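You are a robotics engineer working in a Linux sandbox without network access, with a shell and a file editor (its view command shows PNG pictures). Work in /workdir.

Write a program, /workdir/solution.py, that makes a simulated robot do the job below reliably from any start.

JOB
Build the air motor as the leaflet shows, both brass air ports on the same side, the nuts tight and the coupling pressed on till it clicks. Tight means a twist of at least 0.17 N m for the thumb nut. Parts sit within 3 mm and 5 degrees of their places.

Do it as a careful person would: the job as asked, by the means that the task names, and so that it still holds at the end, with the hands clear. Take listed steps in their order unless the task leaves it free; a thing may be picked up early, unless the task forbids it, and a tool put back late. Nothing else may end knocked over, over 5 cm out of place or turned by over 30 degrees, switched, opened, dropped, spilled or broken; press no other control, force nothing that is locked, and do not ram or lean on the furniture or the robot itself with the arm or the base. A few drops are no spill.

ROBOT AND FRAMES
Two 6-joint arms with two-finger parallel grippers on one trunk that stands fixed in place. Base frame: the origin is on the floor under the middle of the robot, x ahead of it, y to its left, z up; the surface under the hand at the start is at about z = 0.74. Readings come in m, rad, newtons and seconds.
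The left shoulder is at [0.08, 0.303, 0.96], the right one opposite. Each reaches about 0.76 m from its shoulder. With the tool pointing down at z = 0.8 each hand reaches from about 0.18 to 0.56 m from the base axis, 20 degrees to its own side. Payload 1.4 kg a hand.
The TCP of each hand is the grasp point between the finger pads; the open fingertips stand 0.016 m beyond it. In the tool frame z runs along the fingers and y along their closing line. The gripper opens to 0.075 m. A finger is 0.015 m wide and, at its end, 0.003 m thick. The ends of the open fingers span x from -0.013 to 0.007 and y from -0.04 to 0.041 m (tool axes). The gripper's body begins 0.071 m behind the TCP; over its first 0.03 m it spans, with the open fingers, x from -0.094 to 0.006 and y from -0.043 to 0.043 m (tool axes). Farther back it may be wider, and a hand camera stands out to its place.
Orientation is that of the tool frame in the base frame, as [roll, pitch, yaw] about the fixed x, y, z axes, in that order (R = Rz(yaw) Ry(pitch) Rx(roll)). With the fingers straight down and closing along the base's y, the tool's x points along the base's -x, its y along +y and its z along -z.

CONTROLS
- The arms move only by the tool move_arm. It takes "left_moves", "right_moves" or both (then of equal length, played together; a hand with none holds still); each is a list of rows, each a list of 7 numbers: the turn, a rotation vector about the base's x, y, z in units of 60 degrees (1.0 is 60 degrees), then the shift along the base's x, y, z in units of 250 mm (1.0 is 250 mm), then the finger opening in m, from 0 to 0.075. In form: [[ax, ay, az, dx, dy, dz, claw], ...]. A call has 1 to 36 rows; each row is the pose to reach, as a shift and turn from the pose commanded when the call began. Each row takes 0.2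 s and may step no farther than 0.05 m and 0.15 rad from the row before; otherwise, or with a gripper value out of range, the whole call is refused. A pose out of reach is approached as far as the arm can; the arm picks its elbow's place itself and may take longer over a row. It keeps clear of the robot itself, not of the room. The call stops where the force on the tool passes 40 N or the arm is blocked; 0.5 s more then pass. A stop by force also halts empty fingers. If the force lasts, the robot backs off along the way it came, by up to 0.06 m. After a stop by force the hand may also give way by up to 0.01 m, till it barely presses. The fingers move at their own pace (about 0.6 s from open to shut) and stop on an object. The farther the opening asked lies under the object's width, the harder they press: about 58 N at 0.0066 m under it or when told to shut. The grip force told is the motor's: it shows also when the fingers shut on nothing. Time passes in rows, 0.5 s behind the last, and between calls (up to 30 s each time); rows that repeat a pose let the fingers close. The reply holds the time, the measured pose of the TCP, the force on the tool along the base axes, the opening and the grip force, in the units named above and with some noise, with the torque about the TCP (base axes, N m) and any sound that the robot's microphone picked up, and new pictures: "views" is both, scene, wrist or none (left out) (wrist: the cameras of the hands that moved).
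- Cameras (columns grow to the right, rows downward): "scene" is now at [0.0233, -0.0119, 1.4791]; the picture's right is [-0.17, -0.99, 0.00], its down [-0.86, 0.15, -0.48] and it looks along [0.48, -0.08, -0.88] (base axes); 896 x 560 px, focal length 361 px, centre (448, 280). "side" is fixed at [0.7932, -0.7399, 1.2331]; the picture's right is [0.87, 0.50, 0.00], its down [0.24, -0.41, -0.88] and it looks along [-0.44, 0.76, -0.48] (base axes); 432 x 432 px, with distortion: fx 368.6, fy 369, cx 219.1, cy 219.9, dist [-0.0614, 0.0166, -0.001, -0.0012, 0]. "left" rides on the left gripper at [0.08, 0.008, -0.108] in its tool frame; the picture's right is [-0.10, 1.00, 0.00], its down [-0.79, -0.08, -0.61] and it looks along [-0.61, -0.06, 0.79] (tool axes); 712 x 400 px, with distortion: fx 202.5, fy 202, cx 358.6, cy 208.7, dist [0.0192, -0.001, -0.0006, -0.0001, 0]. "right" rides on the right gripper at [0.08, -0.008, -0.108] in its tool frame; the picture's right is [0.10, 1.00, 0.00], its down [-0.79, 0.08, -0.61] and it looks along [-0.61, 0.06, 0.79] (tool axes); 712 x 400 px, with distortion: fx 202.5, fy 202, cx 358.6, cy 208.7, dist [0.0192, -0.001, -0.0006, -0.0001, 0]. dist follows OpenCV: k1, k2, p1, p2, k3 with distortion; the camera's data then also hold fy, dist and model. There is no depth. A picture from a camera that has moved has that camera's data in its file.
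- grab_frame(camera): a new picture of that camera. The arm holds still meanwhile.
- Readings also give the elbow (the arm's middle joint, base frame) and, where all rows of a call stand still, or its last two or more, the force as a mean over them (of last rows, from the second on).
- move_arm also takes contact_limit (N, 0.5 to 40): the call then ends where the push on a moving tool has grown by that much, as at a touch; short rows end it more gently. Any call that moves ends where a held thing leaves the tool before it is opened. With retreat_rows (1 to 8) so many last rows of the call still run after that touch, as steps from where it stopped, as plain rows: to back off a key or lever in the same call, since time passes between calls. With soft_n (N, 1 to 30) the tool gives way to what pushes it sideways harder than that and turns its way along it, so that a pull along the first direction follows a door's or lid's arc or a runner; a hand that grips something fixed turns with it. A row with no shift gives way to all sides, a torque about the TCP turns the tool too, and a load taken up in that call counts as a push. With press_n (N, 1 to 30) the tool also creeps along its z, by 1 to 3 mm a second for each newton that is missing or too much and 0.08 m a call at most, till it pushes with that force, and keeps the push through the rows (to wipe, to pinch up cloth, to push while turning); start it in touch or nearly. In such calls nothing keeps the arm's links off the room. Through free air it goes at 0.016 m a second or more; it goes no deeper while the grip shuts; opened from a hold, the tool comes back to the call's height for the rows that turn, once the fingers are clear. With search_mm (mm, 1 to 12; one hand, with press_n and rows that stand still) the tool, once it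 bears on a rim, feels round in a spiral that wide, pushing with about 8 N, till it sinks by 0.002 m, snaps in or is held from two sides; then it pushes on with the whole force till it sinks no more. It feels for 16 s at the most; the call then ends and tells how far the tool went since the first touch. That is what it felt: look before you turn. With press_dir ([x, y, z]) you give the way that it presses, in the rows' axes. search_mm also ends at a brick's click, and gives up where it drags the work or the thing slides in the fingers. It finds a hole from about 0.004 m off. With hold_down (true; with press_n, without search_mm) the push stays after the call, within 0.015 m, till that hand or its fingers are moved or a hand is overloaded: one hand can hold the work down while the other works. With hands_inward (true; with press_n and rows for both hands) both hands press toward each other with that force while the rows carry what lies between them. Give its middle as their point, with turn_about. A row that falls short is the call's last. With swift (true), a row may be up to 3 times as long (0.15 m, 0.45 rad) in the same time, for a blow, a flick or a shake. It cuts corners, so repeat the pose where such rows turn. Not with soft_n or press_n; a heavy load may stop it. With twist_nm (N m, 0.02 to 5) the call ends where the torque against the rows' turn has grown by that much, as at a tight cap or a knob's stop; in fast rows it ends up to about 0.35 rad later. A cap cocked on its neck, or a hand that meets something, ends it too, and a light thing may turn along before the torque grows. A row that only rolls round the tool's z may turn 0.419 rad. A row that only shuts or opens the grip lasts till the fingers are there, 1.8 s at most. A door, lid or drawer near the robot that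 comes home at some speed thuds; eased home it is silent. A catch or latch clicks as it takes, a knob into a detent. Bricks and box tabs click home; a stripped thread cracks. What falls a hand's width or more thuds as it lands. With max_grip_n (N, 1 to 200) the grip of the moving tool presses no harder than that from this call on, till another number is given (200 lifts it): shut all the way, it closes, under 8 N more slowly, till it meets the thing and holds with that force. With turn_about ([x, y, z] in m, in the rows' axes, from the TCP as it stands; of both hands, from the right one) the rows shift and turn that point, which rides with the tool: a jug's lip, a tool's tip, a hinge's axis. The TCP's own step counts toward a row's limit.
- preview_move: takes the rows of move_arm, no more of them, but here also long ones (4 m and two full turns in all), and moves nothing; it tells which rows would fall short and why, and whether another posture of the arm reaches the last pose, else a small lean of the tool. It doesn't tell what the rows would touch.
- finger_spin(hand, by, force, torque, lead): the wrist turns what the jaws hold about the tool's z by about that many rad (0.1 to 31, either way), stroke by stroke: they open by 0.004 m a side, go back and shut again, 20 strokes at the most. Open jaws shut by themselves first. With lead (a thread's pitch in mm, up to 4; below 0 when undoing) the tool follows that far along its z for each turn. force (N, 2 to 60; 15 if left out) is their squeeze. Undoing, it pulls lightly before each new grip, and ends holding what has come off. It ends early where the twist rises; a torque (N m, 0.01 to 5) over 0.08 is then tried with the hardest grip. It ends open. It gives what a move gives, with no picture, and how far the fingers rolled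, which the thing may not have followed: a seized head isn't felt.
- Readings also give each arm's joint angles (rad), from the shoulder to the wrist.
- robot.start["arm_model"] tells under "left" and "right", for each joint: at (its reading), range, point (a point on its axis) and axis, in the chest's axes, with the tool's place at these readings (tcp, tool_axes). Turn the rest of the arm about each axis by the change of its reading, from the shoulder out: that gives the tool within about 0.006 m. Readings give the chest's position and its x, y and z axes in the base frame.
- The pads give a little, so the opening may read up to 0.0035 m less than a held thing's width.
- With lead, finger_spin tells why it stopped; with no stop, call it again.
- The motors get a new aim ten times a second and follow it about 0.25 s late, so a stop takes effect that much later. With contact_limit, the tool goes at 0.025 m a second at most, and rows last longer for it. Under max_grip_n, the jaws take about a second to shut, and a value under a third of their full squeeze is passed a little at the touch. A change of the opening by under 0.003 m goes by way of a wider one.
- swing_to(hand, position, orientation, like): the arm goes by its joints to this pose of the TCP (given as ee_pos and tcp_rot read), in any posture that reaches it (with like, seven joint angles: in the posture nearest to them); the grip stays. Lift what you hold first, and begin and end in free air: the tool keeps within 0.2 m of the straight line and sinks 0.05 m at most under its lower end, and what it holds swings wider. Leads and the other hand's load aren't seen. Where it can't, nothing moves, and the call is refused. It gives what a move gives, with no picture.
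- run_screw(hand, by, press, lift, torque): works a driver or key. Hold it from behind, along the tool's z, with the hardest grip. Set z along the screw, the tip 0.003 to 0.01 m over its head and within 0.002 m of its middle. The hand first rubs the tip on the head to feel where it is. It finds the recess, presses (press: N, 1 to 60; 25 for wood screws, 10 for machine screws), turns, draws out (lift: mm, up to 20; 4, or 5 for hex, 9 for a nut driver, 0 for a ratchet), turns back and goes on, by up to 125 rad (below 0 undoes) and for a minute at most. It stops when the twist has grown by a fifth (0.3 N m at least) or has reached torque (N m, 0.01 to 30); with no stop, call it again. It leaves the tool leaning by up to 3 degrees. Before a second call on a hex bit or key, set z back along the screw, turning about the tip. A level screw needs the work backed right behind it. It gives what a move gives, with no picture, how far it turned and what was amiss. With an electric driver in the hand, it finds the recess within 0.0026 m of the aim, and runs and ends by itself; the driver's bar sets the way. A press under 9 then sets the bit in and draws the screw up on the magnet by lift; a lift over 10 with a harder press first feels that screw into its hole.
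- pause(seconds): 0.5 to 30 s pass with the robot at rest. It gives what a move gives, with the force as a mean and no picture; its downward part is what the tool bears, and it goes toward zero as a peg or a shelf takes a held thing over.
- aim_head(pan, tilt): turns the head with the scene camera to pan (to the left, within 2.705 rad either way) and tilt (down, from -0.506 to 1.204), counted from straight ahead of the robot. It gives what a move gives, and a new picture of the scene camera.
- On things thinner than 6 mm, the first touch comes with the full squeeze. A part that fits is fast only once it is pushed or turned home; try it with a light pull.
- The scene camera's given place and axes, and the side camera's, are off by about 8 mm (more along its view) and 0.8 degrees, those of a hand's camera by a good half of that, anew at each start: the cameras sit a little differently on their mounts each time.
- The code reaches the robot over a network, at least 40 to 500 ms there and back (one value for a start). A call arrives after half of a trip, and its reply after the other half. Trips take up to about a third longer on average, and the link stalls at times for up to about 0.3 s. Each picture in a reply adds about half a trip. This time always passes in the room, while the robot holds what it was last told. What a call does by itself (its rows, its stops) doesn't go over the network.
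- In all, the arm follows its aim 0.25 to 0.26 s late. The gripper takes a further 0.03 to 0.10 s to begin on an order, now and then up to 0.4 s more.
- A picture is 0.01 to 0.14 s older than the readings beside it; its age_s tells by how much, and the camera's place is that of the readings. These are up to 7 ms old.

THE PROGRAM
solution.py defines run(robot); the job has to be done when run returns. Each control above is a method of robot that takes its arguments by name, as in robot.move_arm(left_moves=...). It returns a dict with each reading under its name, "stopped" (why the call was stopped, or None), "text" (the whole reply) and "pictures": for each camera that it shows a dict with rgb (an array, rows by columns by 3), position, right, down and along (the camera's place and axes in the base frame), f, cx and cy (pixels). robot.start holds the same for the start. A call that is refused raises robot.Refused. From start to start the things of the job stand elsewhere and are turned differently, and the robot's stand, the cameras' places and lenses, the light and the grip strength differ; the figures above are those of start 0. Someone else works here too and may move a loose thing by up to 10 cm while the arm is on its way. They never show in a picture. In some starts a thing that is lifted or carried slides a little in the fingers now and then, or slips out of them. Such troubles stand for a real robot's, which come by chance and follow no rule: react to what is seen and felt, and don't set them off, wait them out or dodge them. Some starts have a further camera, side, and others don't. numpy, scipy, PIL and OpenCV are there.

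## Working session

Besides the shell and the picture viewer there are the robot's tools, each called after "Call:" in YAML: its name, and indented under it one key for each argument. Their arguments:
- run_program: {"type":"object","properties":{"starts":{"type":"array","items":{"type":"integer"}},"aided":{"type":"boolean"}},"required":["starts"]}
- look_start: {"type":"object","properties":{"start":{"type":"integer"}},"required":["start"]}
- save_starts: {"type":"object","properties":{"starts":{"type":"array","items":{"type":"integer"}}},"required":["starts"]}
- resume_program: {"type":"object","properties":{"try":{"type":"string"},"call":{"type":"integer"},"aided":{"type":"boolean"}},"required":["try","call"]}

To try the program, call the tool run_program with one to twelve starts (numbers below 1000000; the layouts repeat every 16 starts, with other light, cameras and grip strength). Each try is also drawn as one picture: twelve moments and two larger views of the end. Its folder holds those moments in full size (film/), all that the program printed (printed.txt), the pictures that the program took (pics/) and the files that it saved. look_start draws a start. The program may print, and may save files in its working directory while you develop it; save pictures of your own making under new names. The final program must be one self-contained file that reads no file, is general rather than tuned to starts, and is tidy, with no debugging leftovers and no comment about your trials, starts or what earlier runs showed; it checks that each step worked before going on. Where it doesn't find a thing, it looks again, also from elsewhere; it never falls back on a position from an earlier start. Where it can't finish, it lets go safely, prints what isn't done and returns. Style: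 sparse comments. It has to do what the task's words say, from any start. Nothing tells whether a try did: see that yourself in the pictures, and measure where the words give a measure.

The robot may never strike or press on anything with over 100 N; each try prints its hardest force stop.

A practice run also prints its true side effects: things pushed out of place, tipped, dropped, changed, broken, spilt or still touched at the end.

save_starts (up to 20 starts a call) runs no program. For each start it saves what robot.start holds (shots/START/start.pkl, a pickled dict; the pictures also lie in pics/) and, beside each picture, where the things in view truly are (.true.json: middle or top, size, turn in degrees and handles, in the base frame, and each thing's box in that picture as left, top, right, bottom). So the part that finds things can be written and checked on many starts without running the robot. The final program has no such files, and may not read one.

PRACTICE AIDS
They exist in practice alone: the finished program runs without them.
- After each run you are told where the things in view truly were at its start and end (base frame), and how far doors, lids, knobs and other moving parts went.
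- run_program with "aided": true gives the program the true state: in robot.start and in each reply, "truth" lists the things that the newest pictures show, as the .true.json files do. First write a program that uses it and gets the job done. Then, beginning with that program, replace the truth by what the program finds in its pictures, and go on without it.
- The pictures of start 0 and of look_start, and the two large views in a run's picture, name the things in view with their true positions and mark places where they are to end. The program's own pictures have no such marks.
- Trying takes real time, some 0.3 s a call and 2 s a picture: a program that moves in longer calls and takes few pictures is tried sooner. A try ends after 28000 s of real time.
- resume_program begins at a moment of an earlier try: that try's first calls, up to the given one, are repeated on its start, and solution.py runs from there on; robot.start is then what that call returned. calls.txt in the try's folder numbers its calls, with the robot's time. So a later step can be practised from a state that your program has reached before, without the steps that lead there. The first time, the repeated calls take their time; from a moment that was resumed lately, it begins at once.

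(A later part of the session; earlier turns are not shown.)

View /workdir/w/a.png

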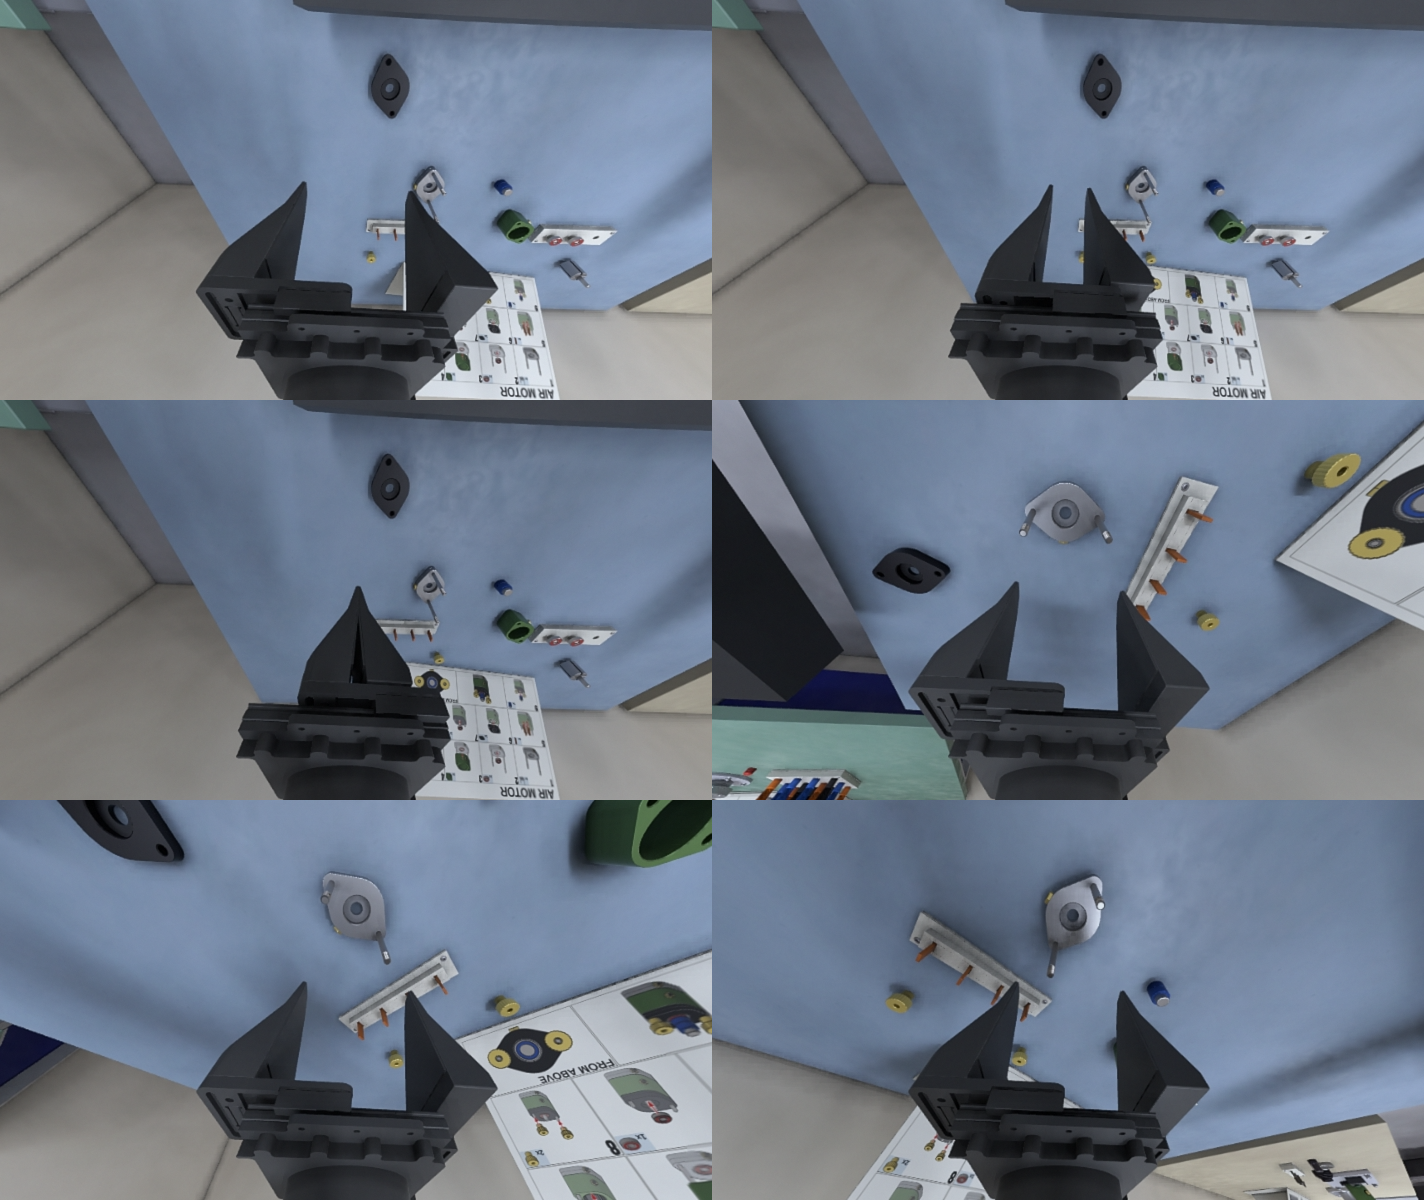

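```bash
cd /workdir; cat > dev/kin0.py <<'EOF'
import numpy as np
from scipy.spatial.transform import Rotation as Rot
IDX=[0,1,3,4,5,6]
def rv(v): return Rot.from_rotvec(v).as_matrix()
class Kin:
    def __init__(s,start,h):
        m=start['arm_model'][h]; c=np.array(start['chest position']); C=np.array(start['chest axes']).T
        s.q0=np.array(m['at'])[IDX]; s.lim=np.array(m['range'])[IDX]
        s.pt=np.array(m['point'])[IDX]@C.T+c; s.ax=np.array(m['axis'])[IDX]@C.T
        s.ax/=np.linalg.norm(s.ax,axis=1)[:,None]
        s.p0=C@np.array(m['tcp'])+c; U,_,V=np.linalg.svd(C@np.array(m['tool_axes']).T); s.R0=U@V
    def fk(s,q):
        R=np.eye(3); t=np.zeros(3); ax=[]; pt=[]
        for i in range(6):
            a=R@s.ax[i]; p=R@s.pt[i]+t; ax.append(a); pt.append(p)
            D=rv(a*(q[i]-s.q0[i])); R=D@R; t=D@(t-p)+p
        p=R@s.p0+t; ax=np.array(ax); pt=np.array(pt)
        J=np.vstack([np.cross(ax,p-pt).T,ax.T])
        return p,R@s.R0,J
    def ik(s,p,R,q=None):
        q=(s.q0 if q is None else q).copy()
        for _ in range(60):
            pp,RR,J=s.fk(q); e=np.r_[p-pp,Rot.from_matrix(R@RR.T).as_rotvec()]
            if np.abs(e).max()<1e-6: return q
            d=np.linalg.solve(J.T@J+1e-5*np.eye(6),J.T@e); q=q+d*min(1,0.4/np.abs(d).max())
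        return None
    def margin(s,q): return -1 if q is None else min((q-s.lim[:,0]).min(),(s.lim[:,1]-q).min())
EOF
python3 -c "
import sys; sys.path.insert(0,'dev')
from kin0 import *
import pickle
np.set_printoptions(precision=4,suppress=True,linewidth=160)
L=pickle.load(open('runs/002_start0/log.pkl','rb'))
K={h:Kin(L[0],h) for h in('left','right')}
for l in L[1:50:3]+L[50::3]:
    if l['kind']!='move': continue
    h=l['hand']; q=np.array(l[h+'_joint angles'])[IDX]; p,R,J=K[h].fk(q)
    print(h,(p-l[h+'_ee_pos'])*1000, np.degrees(Rot.from_matrix(R@Rot.from_euler('xyz',l[h+'_tcp_rot']).as_matrix().T).as_rotvec()))
for h in K:
    k=K[h]
    q=np.array([0,0,np.pi/2,np.pi/2,np.pi/2,0]); 
    R=np.eye(3); t=np.zeros(3)
    for i in range(6):
        a=R@k.ax[i]; p=R@k.pt[i]+t; print(a,p)
        D=rv(a*(q[i]-k.q0[i])); R=D@R; t=D@(t-p)+p
    print(k.fk(q)[:2])
for i in range(1,16):
    d=pickle.load(open(f'shots/{i}/start.pkl','rb')); print(i,d['left_ee_pos'],d['left_tcp_rot'],d['right_ee_pos'],d['right_tcp_rot'],d['arm_model']['left']['point'][0],list(d['pictures']),d['pictures']['left']['f'],d['pictures']['left']['dist'][:2],d['pictures']['left']['rgb'].shape)
"
python3 -c "
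import cv2,numpy as np
def crop(n,x,y,w=130,h=110,s=5):
    im=cv2.imread(f'runs/002_start0/pics/{n}.png')[max(0,y-h//2):max(0,y-h//2)+h,x-w//2:x+w//2]
    return cv2.resize(im,None,fx=s,fy=s,interpolation=cv2.INTER_CUBIC)
cv2.imwrite('w/a.png',np.hstack([crop('013_right',353,115),crop('020_right',360,122)]))
"
```

```text
right [-0.2895  0.0882 -0.1241] [-0.0241  0.0394 -0.0298]
right [-0.2895 -0.0118 -0.1241] [-0.0241  0.0394 -0.0298]
right [-0.1397  0.1459 -0.1067] [0.0237 0.016  0.0392]
right [ 0.2611  0.3261 -0.1157] [-0.0245 -0.0094  0.085 ]
right [ 0.2275  0.0354 -0.0657] [ 0.0231 -0.0384 -0.02  ]
right [ 0.2691  0.5266 -0.214 ] [0.0336 0.0464 0.0851]
right [ 0.2098 -0.0195 -0.0558] [-0.0563 -0.033   0.095 ]
right [ 0.1757 -0.3346 -0.0401] [ 0.0097  0.0418 -0.0299]
left [ 0.1516 -0.2008 -0.2315] [ 0.085  -0.0381 -0.0177]
left [0.013  0.0007 0.0448] [ 0.1115 -0.0684  0.0229]
left [-0.4521 -0.4188  0.2778] [-0.0502 -0.0097 -0.0597]
left [-0.2823  0.4322  0.3318] [-0.0107  0.0354 -0.0197]
left [0.1102 0.2613 0.1716] [ 0.0086 -0.015  -0.0746]
left [ 0.2134 -0.0196 -0.1586] [ 0.0441  0.0516 -0.0225]
left [ 0.2057 -0.2087  0.6135] [-0.0883 -0.0153 -0.0288]
left [0.2236 0.1838 0.4445] [-0.0637 -0.1072  0.0004]
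[ 0.  0. -1.] [0.0601 0.3    0.9191]
[-0.  1.  0.] [0.0801 0.3    0.96  ]
[-0.  1. -0.] [0.08  0.3   1.224]
[-0.  1.  0.] [0.3251 0.3    1.284 ]
[1. 0. 0.] [0.3646 0.3    1.21  ]
[-0.0001  0.      1.    ] [0.3251 0.3001 1.1747]
(array([0.2811, 0.3   , 1.0437]), array([[-1.    , -0.0001,  0.    ],
       [-0.0001,  1.    ,  0.    ],
       [-0.    ,  0.    , -1.    ]]))
[0. 0. 1.] [ 0.0601 -0.3     0.9191]
[-0.  1.  0.] [ 0.0801 -0.3     0.96  ]
[-0.  1. -0.] [ 0.08  -0.3    1.224]
[-0.  1. -0.] [ 0.3251 -0.2999  1.284 ]
[-1. -0. -0.] [ 0.3646 -0.3     1.21  ]
[ 0.0001  0.     -1.    ] [ 0.325  -0.3     1.1747]
(array([ 0.2811, -0.3   ,  1.0437]), array([[-1.    , -0.0001,  0.0001],
       [-0.0001,  1.    ,  0.    ],
       [-0.0001,  0.    , -1.    ]]))
1 [0.3083, 0.1232, 0.9782] [-3.14, -0.007, 3.138] [0.3143, -0.1051, 0.9779] [-3.138, -0.012, -3.14] [0.06, 0.3, -0.0409] ['scene', 'right', 'left', 'side'] 202.5 [ 0.0192 -0.001 ] (400, 712, 3)
2 [0.2865, 0.1712, 0.9998] [-3.129, 0.009, 3.141] [0.2787, -0.4363, 0.9753] [-3.129, 0.0, 3.14] [0.06, 0.3, -0.0409] ['scene', 'right', 'left', 'side'] 202.5 [ 0.0192 -0.001 ] (400, 712, 3)
3 [0.2591, 0.4625, 1.0162] [3.127, 0.002, -3.14] [0.2639, -0.4629, 1.0148] [-3.128, 0.002, 3.14] [0.06, 0.3, -0.0409] ['scene', 'right', 'left', 'side'] 202.5 [ 0.0192 -0.001 ] (400, 712, 3)
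4 [0.2625, 0.0825, 1.0112] [-3.121, 0.016, -3.141] [0.2554, -0.4655, 1.0258] [-3.128, 0.0, 3.14] [0.06, 0.3, -0.0409] ['scene', 'right', 'left', 'side'] 202.5 [ 0.0192 -0.001 ] (400, 712, 3)
5 [0.2969, 0.259, 1.0291] [-3.134, -0.002, -3.14] [0.3053, -0.3878, 0.974] [-3.129, 0.0, 3.138] [0.06, 0.3, -0.0409] ['scene', 'right', 'left', 'side'] 202.5 [ 0.0192 -0.001 ] (400, 712, 3)
6 [0.2952, 0.1568, 1.0283] [-3.14, -0.002, -3.139] [0.2722, -0.4518, 0.9758] [-3.128, -0.002, -3.141] [0.06, 0.3, -0.0409] ['scene', 'right', 'left', 'side'] 202.5 [ 0.0192 -0.001 ] (400, 712, 3)
7 [0.3188, 0.0995, 0.9785] [3.14, 0.003, 3.14] [0.2459, -0.4817, 0.9766] [-3.131, 0.002, -3.14] [0.06, 0.3, -0.0409] ['scene', 'right', 'left', 'side'] 202.5 [ 0.0192 -0.001 ] (400, 712, 3)
8 [0.2666, 0.4601, 0.9762] [3.133, 0.007, -3.14] [0.2592, -0.4668, 0.9761] [-3.131, 0.0, -3.142] [0.06, 0.3, -0.0409] ['scene', 'right', 'left', 'side'] 202.5 [ 0.0192 -0.001 ] (400, 712, 3)
9 [0.314, 0.3557, 0.977] [3.133, -0.007, 3.142] [0.2795, -0.3546, 1.0048] [-3.14, -0.004, -3.138] [0.06, 0.3, -0.0409] ['scene', 'right', 'left', 'side'] 202.5 [ 0.0192 -0.001 ] (400, 712, 3)
10 [0.3178, 0.235, 0.9779] [3.137, -0.002, -3.14] [0.2645, -0.0674, 0.9778] [-3.14, 0.0, -3.138] [0.06, 0.3, -0.0409] ['scene', 'right', 'left', 'side'] 202.5 [ 0.0192 -0.001 ] (400, 712, 3)
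11 [0.2946, 0.4117, 0.9762] [3.129, 0.0, -3.141] [0.3315, -0.2127, 0.9778] [3.138, -0.005, -3.142] [0.06, 0.3, -0.0409] ['scene', 'right', 'left', 'side'] 202.5 [ 0.0192 -0.001 ] (400, 712, 3)
12 [0.3162, 0.1043, 0.9783] [-3.14, -0.002, 3.138] [0.3361, -0.2077, 0.9779] [3.136, 0.002, -3.142] [0.06, 0.3, -0.0409] ['scene', 'right', 'left', 'side'] 202.5 [ 0.0192 -0.001 ] (400, 712, 3)
13 [0.3147, 0.11, 0.9782] [-3.138, 0.0, 3.14] [0.2927, -0.161, 0.9781] [3.136, 0.001, 3.14] [0.06, 0.3, -0.0409] ['scene', 'right', 'left', 'side'] 202.5 [ 0.0192 -0.001 ] (400, 712, 3)
14 [0.2524, 0.4751, 0.977] [3.127, -0.002, -3.141] [0.2716, -0.4532, 0.9771] [-3.126, 0.0, 3.138] [0.06, 0.3, -0.0409] ['scene', 'right', 'left', 'side'] 202.5 [ 0.0192 -0.001 ] (400, 712, 3)
15 [0.257, 0.47, 0.9781] [3.128, -0.004, 3.141] [0.266, -0.4578, 0.9758] [-3.128, -0.002, 3.14] [0.06, 0.3, -0.0409] ['scene', 'right', 'left', 'side'] 202.5 [ 0.0192 -0.001 ] (400, 712, 3)
```

View /workdir/w/a.png

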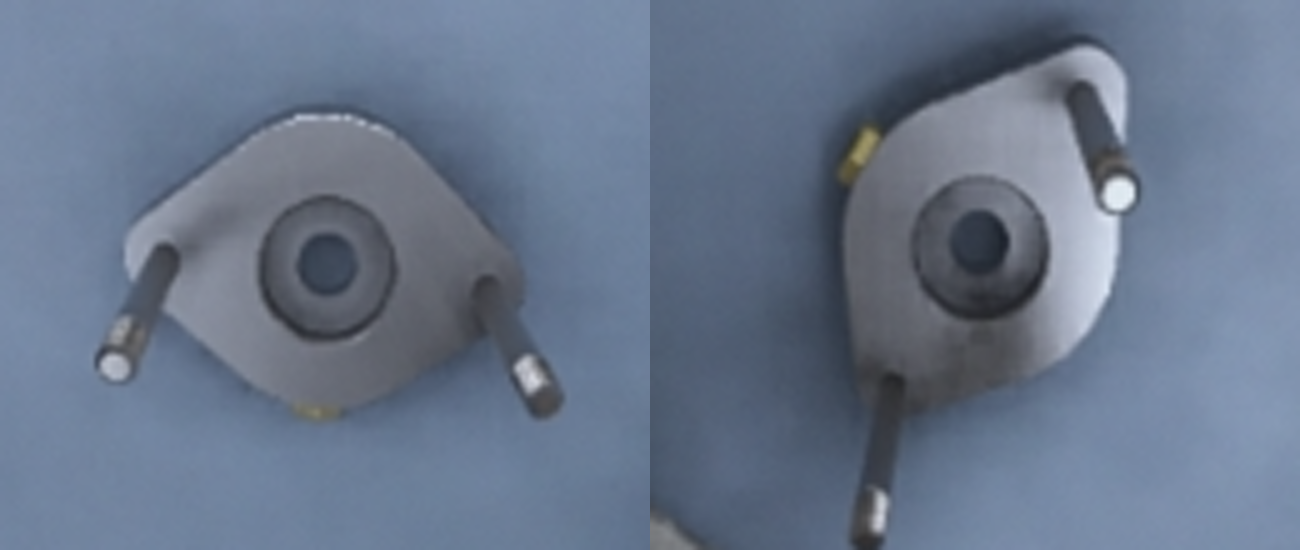

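```bash
cd /workdir; cat > dev/exlib.py <<'EOF'
import numpy as np, pickle, time, os
from scipy.spatial.transform import Rotation as Rot
np.set_printoptions(precision=4,suppress=True,linewidth=170)
LOG=[]
IDX=[0,1,3,4,5,6]
def rpy(r): return Rot.from_euler('xyz',r).as_matrix()
def Rz(a): c,s=np.cos(a),np.sin(a); return np.array([[c,-s,0],[s,c,0],[0,0,1]])
def Ry(a): c,s=np.cos(a),np.sin(a); return np.array([[c,0,s],[0,1,0],[-s,0,c]])
def Rx(a): c,s=np.cos(a),np.sin(a); return np.array([[1,0,0],[0,c,-s],[0,s,c]])
DOWN=np.diag([-1.,1,-1])
def tool(yaw,tilt=0): return Rz(np.radians(yaw))@Ry(-np.radians(tilt))@DOWN
LO=np.array([-2.5,-1.536,0.035,-1.536,-1.536,-2.059]); HI=np.array([2.5,2.059,3.054,1.536,1.536,2.059])
SH={'left':np.array([0.06,0.3,0.96]),'right':np.array([0.06,-0.3,0.96])}
FA=np.hypot(0.245,0.06); FB=np.arctan2(0.06,0.245)
def fk(h,q):
    A=Rz(q[0]); p=SH[h]+A@[0.02,0,0]; B=A@Ry(q[1]); p=p+B@[0,0,0.264]
    B=B@Ry(q[2]-np.pi/2); p=p+B@[0.245,0,0.06]; B=B@Ry(q[3]-np.pi/2); p=p+B@[0,0,-0.074]
    R=B@Rx(q[4])@Rz(q[5])@DOWN
    return p+R@[0.044,0,0.1663],R
def ik(h,p,R):
    W=p-R@[0.044,0,0.1663]-SH[h]; q0=np.arctan2(W[1],W[0]); M=Rz(-q0)@R@DOWN
    s=np.arctan2(M[0,2],M[2,2]); q4=-np.arcsin(np.clip(M[1,2],-1,1)); q5=np.arctan2(M[1,0],M[1,1])
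    r=np.hypot(W[0],W[1])-0.02+0.074*np.sin(s); z=W[2]+0.074*np.cos(s)
    c=(r*r+z*z-0.264**2-FA**2)/(2*0.264*FA)
    if abs(c)>1: return None
    e=np.arccos(c); q1=np.arctan2(r,z)-np.arctan2(FA*np.sin(e),0.264+FA*np.cos(e)); q2=e+FB
    return np.array([q0,q1,q2,s+np.pi-q1-q2,q4,q5])
def margin(q): return -1 if q is None else min((q-LO).min(),(HI-q).min(),q[2]-FB-0.1)
def myq(h,r):
    q=np.array(r[h+'_joint angles'])[IDX].copy(); q[4]-=np.pi/2
    if h=='left': q[0]*=-1
    else: q[4]*=-1; q[5]*=-1
    return q
def keep(kind,r,**kw):
    d={k:v for k,v in r.items()}
    d['kind']=kind; d.update(kw); LOG.append(d); return r
def dump(name='log.pkl'):
    pickle.dump(LOG,open(name,'wb'))
def cloud(g):
    P=[]
    for t in np.linspace(0,1,10):
        for x in np.linspace(-0.008-0.06*t,0.007,5):
            for y in (g/2,g/2+0.003+0.024*t):
                P+=[[x,y,0.016-0.087*t],[x,-y,0.016-0.087*t]]
    P+=[[x,y,z] for x in np.linspace(-0.094,0.006,6) for y in np.linspace(-0.05,0.05,6) for z in (-0.071,-0.1)]
    P+=[[0.08+a,b,-0.112+c] for a in(-0.018,0.018) for b in(-0.025,0,0.025) for c in(-0.018,0.018)]
    return np.array(P)
def clear(p,R,g,obs):
    P=cloud(g)@R.T+p; d=P[:,2].min()-0.74
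    for x,y,r,z in obs:
        d=min(d,np.maximum(np.hypot(P[:,0]-x,P[:,1]-y)-r,P[:,2]-z).min())
    return d
class Arm:
    def __init__(s,robot,h):
        s.r=robot; s.h=h; st=robot.start
        s.p=np.array(st[h+'_ee_pos']); s.R=rpy(st[h+'_tcp_rot']); s.g=0.075; s.last=st; s.quiet=False
    def play(s,poses,g=None,views='none',**kw):
        g=s.g if g is None else g
        while poses:
            part,poses=poses[:36],poses[36:]
            rows=[[float(x) for x in np.r_[Rot.from_matrix(R@s.R.T).as_rotvec()/np.radians(60),(p-s.p)/0.25,g]] for p,R in part]
            a={s.h+'_moves':rows}; a.update(kw)
            if not poses and views!='none': a['views']=views
            t=time.time(); r=s.r.move_arm(**a)
            s.p,s.R=part[-1]; s.g=g; s.last=r
            keep('move',r,hand=s.h,cp=s.p.copy(),cR=s.R.copy(),wall=time.time()-t)
            if r['stopped']: break
        e=np.array(r[s.h+'_ee_pos'])-s.p; er=Rot.from_matrix(rpy(r[s.h+'_tcp_rot'])@s.R.T).as_rotvec()
        extra=[l for l in r['text'].split('\n') if not l.startswith(('left_','right_','clock','chest','head','left joints','right joints'))]
        if not s.quiet or extra: print('%6.1f %s cmd %s err mm %s deg %s F %s gap %.4f %s %s'%(r['clock'],s.h[0],np.round(s.p,4),np.round(e*1000,1),np.round(np.degrees(er),1),r[s.h+'_wrist_force'],r[s.h+'_finger_gap'],r['stopped'],extra))
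        return r
    def line(s,p=None,R=None,g=None,step=0.04,astep=0.14,hold=0,**kw):
        p=s.p if p is None else np.array(p,float); R=s.R if R is None else R
        rv=Rot.from_matrix(R@s.R.T).as_rotvec(); d=p-s.p
        n=max(1,int(np.ceil(max(np.linalg.norm(d)/step,np.linalg.norm(rv)/astep))))
        P=[(s.p+d*(i+1)/n,Rot.from_rotvec(rv*(i+1)/n).as_matrix()@s.R) for i in range(n)]
        return s.play(P+[P[-1]]*hold,g,**kw)
    def raised(s,p,R,z):
        q=ik(s.h,p,R); p=p.copy(); u=np.r_[(p-SH[s.h])[:2],0]; u/=np.linalg.norm(u); path=[]
        while (cloud(0.075)@R.T+p)[:,2].min()<z:
            p=p+[0,0,0.015]
            k=0
            while margin(ik(s.h,p,R))<0.03 and k<8: p=p-u*0.005; k+=1
            path.append((p,R))
        return path
    def travel(s,p,R,g=None,z=0.85,hold=1,**kw):
        p=np.array(p,float); up=s.raised(s.p,s.R,z); dn=s.raised(p,R,z)[::-1]+[(p,R)]
        qa=ik(s.h,*(up[-1] if up else (s.p,s.R))); qb=ik(s.h,*dn[0]); n=1
        while True:
            P=[fk(s.h,qa+(qb-qa)*i/n) for i in range(n+1)]
            if all(np.linalg.norm(a[0]-b[0])<0.04 and Rot.from_matrix(a[1]@b[1].T).magnitude()<0.14 for a,b in zip(P,P[1:])): break
            n+=1
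        return s.play(up+P[1:]+dn[1:]+[(p,R)]*hold,g,**kw)
    def pic(s,tag='',cam=None):
        t=time.time(); r=s.r.grab_frame(camera=cam or s.h); keep('pic',r,hand=s.h,tag=tag,wall=time.time()-t,state=s.last); return r
def truth(r):
    T={}
    for t in r['truth']: T.setdefault(t['name'].split()[-1],[]).append(t)
    return T
EOF
cat > dev/ex2.py <<'EOF'
def run(robot):
    keep('start',robot.start)
    A={h:Arm(robot,h) for h in SH}
    T=truth(robot.start)
    obs=[(t['centre'][0],t['centre'][1],max(t['size'][:2])/2,t['foot_top_z'][1]) for t in robot.start['truth']]
    obs+=[(0.78,y,0.08,1.0) for y in np.arange(-0.1,0.35,0.03)]
    for h in A: A[h].quiet=True; A[h].travel([0.25,0.45*np.sign(SH[h][1]),0.95],tool(0))
    for h,names in (('left',['cylinder','rotor','coupling','bearing','base']),('right',['plate','nut','vane'])):
        a=A[h]
        for n in names:
            t=min(T[n],key=lambda t:np.linalg.norm(t['centre']-SH[h])); c=np.array(t['centre']); c[2]=t['foot_top_z'][1]-t['size'][2]/3
            az=np.degrees(np.arctan2(*(c-SH[h])[1::-1]))
            for tilt,off,dy in ((0,28,-70),(0,28,20),(20,25,-30),(20,25,50),(40,20,0),(40,20,-60)):
                R=tool(az+dy,tilt); o=np.radians(37.7-off); d=R@[-np.sin(o),0,np.cos(o)]
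                for dist in np.arange(0.05,0.2,0.005):
                    p=c-d*dist-R@[0.08,0,-0.108]
                    if margin(ik(h,p,R))>0.04 and clear(p,R,0.075,obs)>0.017:
                        a.travel(p,R,z=0.84); a.pic(n); print(len(LOG)-1,n,tilt,dy,round(dist,3)); break
        a.travel([0.25,0.45*np.sign(SH[h][1]),0.95],tool(0))
    dump()
EOF
python3 -c "
exec(open('dev/exlib.py').read())
L=pickle.load(open('runs/002_start0/log.pkl','rb'))
for l in L[1::5]:
    if l['kind']!='move': continue
    h=l['hand']; q=myq(h,l); p,R=fk(h,q); print((p-l[h+'_ee_pos'])*1000, ik(h,np.array(l[h+'_ee_pos']),rpy(l[h+'_tcp_rot']))-q)
"
cat dev/exlib.py dev/ex2.py > solution.py
```

```text
[-0.3967  0.1072 -0.0816] [-0.0002  0.001  -0.0014 -0.0002  0.0006  0.0008]
[ 0.1513  0.3253 -0.0731] [-0.001  -0.0009  0.0012 -0.0003  0.0005 -0.0004]
[-0.4452 -0.2747 -0.0676] [-0.      0.0013 -0.0026  0.0004  0.0001 -0.0005]
[-0.1517  0.1656 -0.0081] [-0.0005  0.0006 -0.0011  0.0009  0.0001  0.0011]
[0.4737 0.0222 0.2338] [ 0.0002  0.002  -0.0025  0.0033 -0.0005 -0.0016]
[-0.3726  0.0744 -0.5068] [-0.0001 -0.0001 -0.0021  0.0002 -0.0004  0.0006]
[ 0.0109 -0.1313 -0.2709] [ 0.0008 -0.0006  0.0002  0.0003 -0.0016 -0.0004]
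[-0.0993  0.3854  0.0873] [-0.0004 -0.0001  0.0002 -0.0013 -0.0005 -0.0002]
[-0.3512  0.412   0.3103] [-0.0007  0.0017 -0.0017 -0.0006  0.0004  0.0012]
[0.0645 0.1787 0.3712] [-0.0003  0.0014 -0.0008  0.0005 -0.0003  0.0006]
```

Call:
run_program:
  starts: [12]
  aided: true

```text
start 12: the program ran to its end; ended at 213 s after 88 calls; force stops 0; side effects: none; picture: runs/003_start12/film.png
truly, at the start (base frame, m): motor base middle [0.499, 0.009, 0.781], turned -44.0 degrees; motor cylinder middle [0.289, 0.104, 0.76], turned 127.0 degrees; slotted rotor middle [0.39, 0.257, 0.779], turned -169.0 degrees; end plate middle [0.421, -0.207, 0.747], turned -56.0 degrees; ball bearing middle [0.525, 0.195, 0.77], turned -90.0 degrees; ball bearing middle [0.525, 0.146, 0.77], turned -91.0 degrees; fibre vane middle [0.52, -0.15, 0.765], turned 0.0 degrees; fibre vane middle [0.52, -0.19, 0.765], turned 0.0 degrees; fibre vane middle [0.52, -0.23, 0.765], turned 0.0 degrees; fibre vane middle [0.52, -0.27, 0.765], turned 0.0 degrees; thumb nut middle [0.587, -0.023, 0.753], turned 18.0 degrees; thumb nut middle [0.584, -0.184, 0.753], turned -39.0 degrees; drive coupling middle [0.397, 0.091, 0.756], turned 20.0 degrees
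truly, at the end (base frame, m): motor base middle [0.499, 0.009, 0.781], turned -44.0 degrees; motor cylinder middle [0.289, 0.104, 0.76], turned 127.0 degrees; slotted rotor middle [0.39, 0.257, 0.779], turned -169.0 degrees; end plate middle [0.421, -0.207, 0.747], turned -56.0 degrees; ball bearing middle [0.525, 0.195, 0.77], turned -90.0 degrees; ball bearing middle [0.525, 0.146, 0.77], turned -91.0 degrees; fibre vane middle [0.52, -0.15, 0.765], turned 0.0 degrees; fibre vane middle [0.52, -0.19, 0.765], turned 0.0 degrees; fibre vane middle [0.52, -0.23, 0.765], turned 0.0 degrees; fibre vane middle [0.52, -0.27, 0.765], turned 0.0 degrees; thumb nut middle [0.587, -0.023, 0.753], turned 18.0 degrees; thumb nut middle [0.584, -0.184, 0.753], turned -39.0 degrees; drive coupling middle [0.397, 0.091, 0.756], turned 20.0 degrees
4 cylinder 0 -70 0.12
6 cylinder 0 20 0.13
8 cylinder 20 -30 0.1
10 cylinder 20 50 0.1
12 cylinder 40 0 0.15
14 cylinder 40 -60 0.08
16 rotor 0 -70 0.095
18 rotor 0 20 0.095
20 rotor 20 -30 0.07
22 rotor 20 50 0.07
24 rotor 40 0 0.07
26 rotor 40 -60 0.07
28 coupling 0 -70 0.13
30 coupling 0 20 0.195
32 coupling 20 -30 0.14
34 coupling 20 50 0.13
36 coupling 40 0 0.11
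38 coupling 40 -60 0.11
40 bearing 0 -70 0.115
42 bearing 20 -30 0.135
44 bearing 20 50 0.095
46 bearing 40 0 0.065
48 bearing 40 -60 0.13
50 base 20 -30 0.165
52 base 20 50 0.165
54 base 40 0 0.175
56 base 40 -60 0.175
59 plate 0 -70 0.15
61 plate 0 20 0.16
63 plate 20 -30 0.125
65 plate 20 50 0.125
67 plate 40 0 0.135
69 plate 40 -60 0.135
71 nut 20 -30 0.155
73 nut 20 50 0.17
75 nut 40 0 0.11
77 nut 40 -60 0.105
79 vane 0 -70 0.115
81 vane 20 -30 0.095
83 vane 20 50 0.145
85 vane 40 0 0.065
87 vane 40 -60 0.09
```

```bash
cd /workdir; cat > dev/crops.py <<'EOF'
import sys; exec(open('/workdir/dev/exlib.py').read())
import cv2
def proj(c,P):
    d=np.atleast_2d(P)-c['position']; z=d@c['along']; return np.c_[d@c['right']/z*c['f']+c['cx'],d@c['down']/z*c['f']+c['cy']]
def sheet(L,ids,out,n=3,S=460,gam=0.8):
    T=truth(L[0]); tiles=[]
    for i in ids:
        l=L[i]; c=list(l['pictures'].values())[0]; h=l['hand']
        t=min(T[l['tag']],key=lambda t:np.linalg.norm(t['centre']-SH[h])); uv=proj(c,np.array(t['centre']))[0]
        w=max(t['size'])*0.75+0.012; w=w*c['f']/((np.array(t['centre'])-c['position'])@c['along'])
        M=np.array([[-1,0,uv[0]],[0,-1,uv[1]]],float)*1.0; k=2*w/S
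        M=np.array([[-k,0,uv[0]+w],[0,-k,uv[1]+w]])
        im=cv2.warpAffine(c['rgb'][...,::-1],M,(S,S),flags=cv2.INTER_CUBIC|cv2.WARP_INVERSE_MAP)
        im=(255*(im/255.)**gam).astype(np.uint8); cv2.putText(im,str(i),(4,16),0,0.5,(0,255,255)); tiles.append(im)
    while len(tiles)%n: tiles.append(tiles[0]*0)
    cv2.imwrite(out,np.vstack([np.hstack(tiles[i:i+n]) for i in range(0,len(tiles),n)]))
if __name__=='__main__':
    L=pickle.load(open(sys.argv[1],'rb')); sheet(L,[int(x) for x in sys.argv[3:]],sys.argv[2])
EOF
python3 dev/crops.py runs/003_start12/log.pkl w/a.png 4 8 10 14 16 20 22 24 26;  python3 dev/crops.py runs/003_start12/log.pkl w/b.png 28 36 38 40 44 46 75 77 71; python3 dev/crops.py runs/003_start12/log.pkl w/c.png 59 63 67 79 81 85 87 54 56
```

```text
(no output)
```

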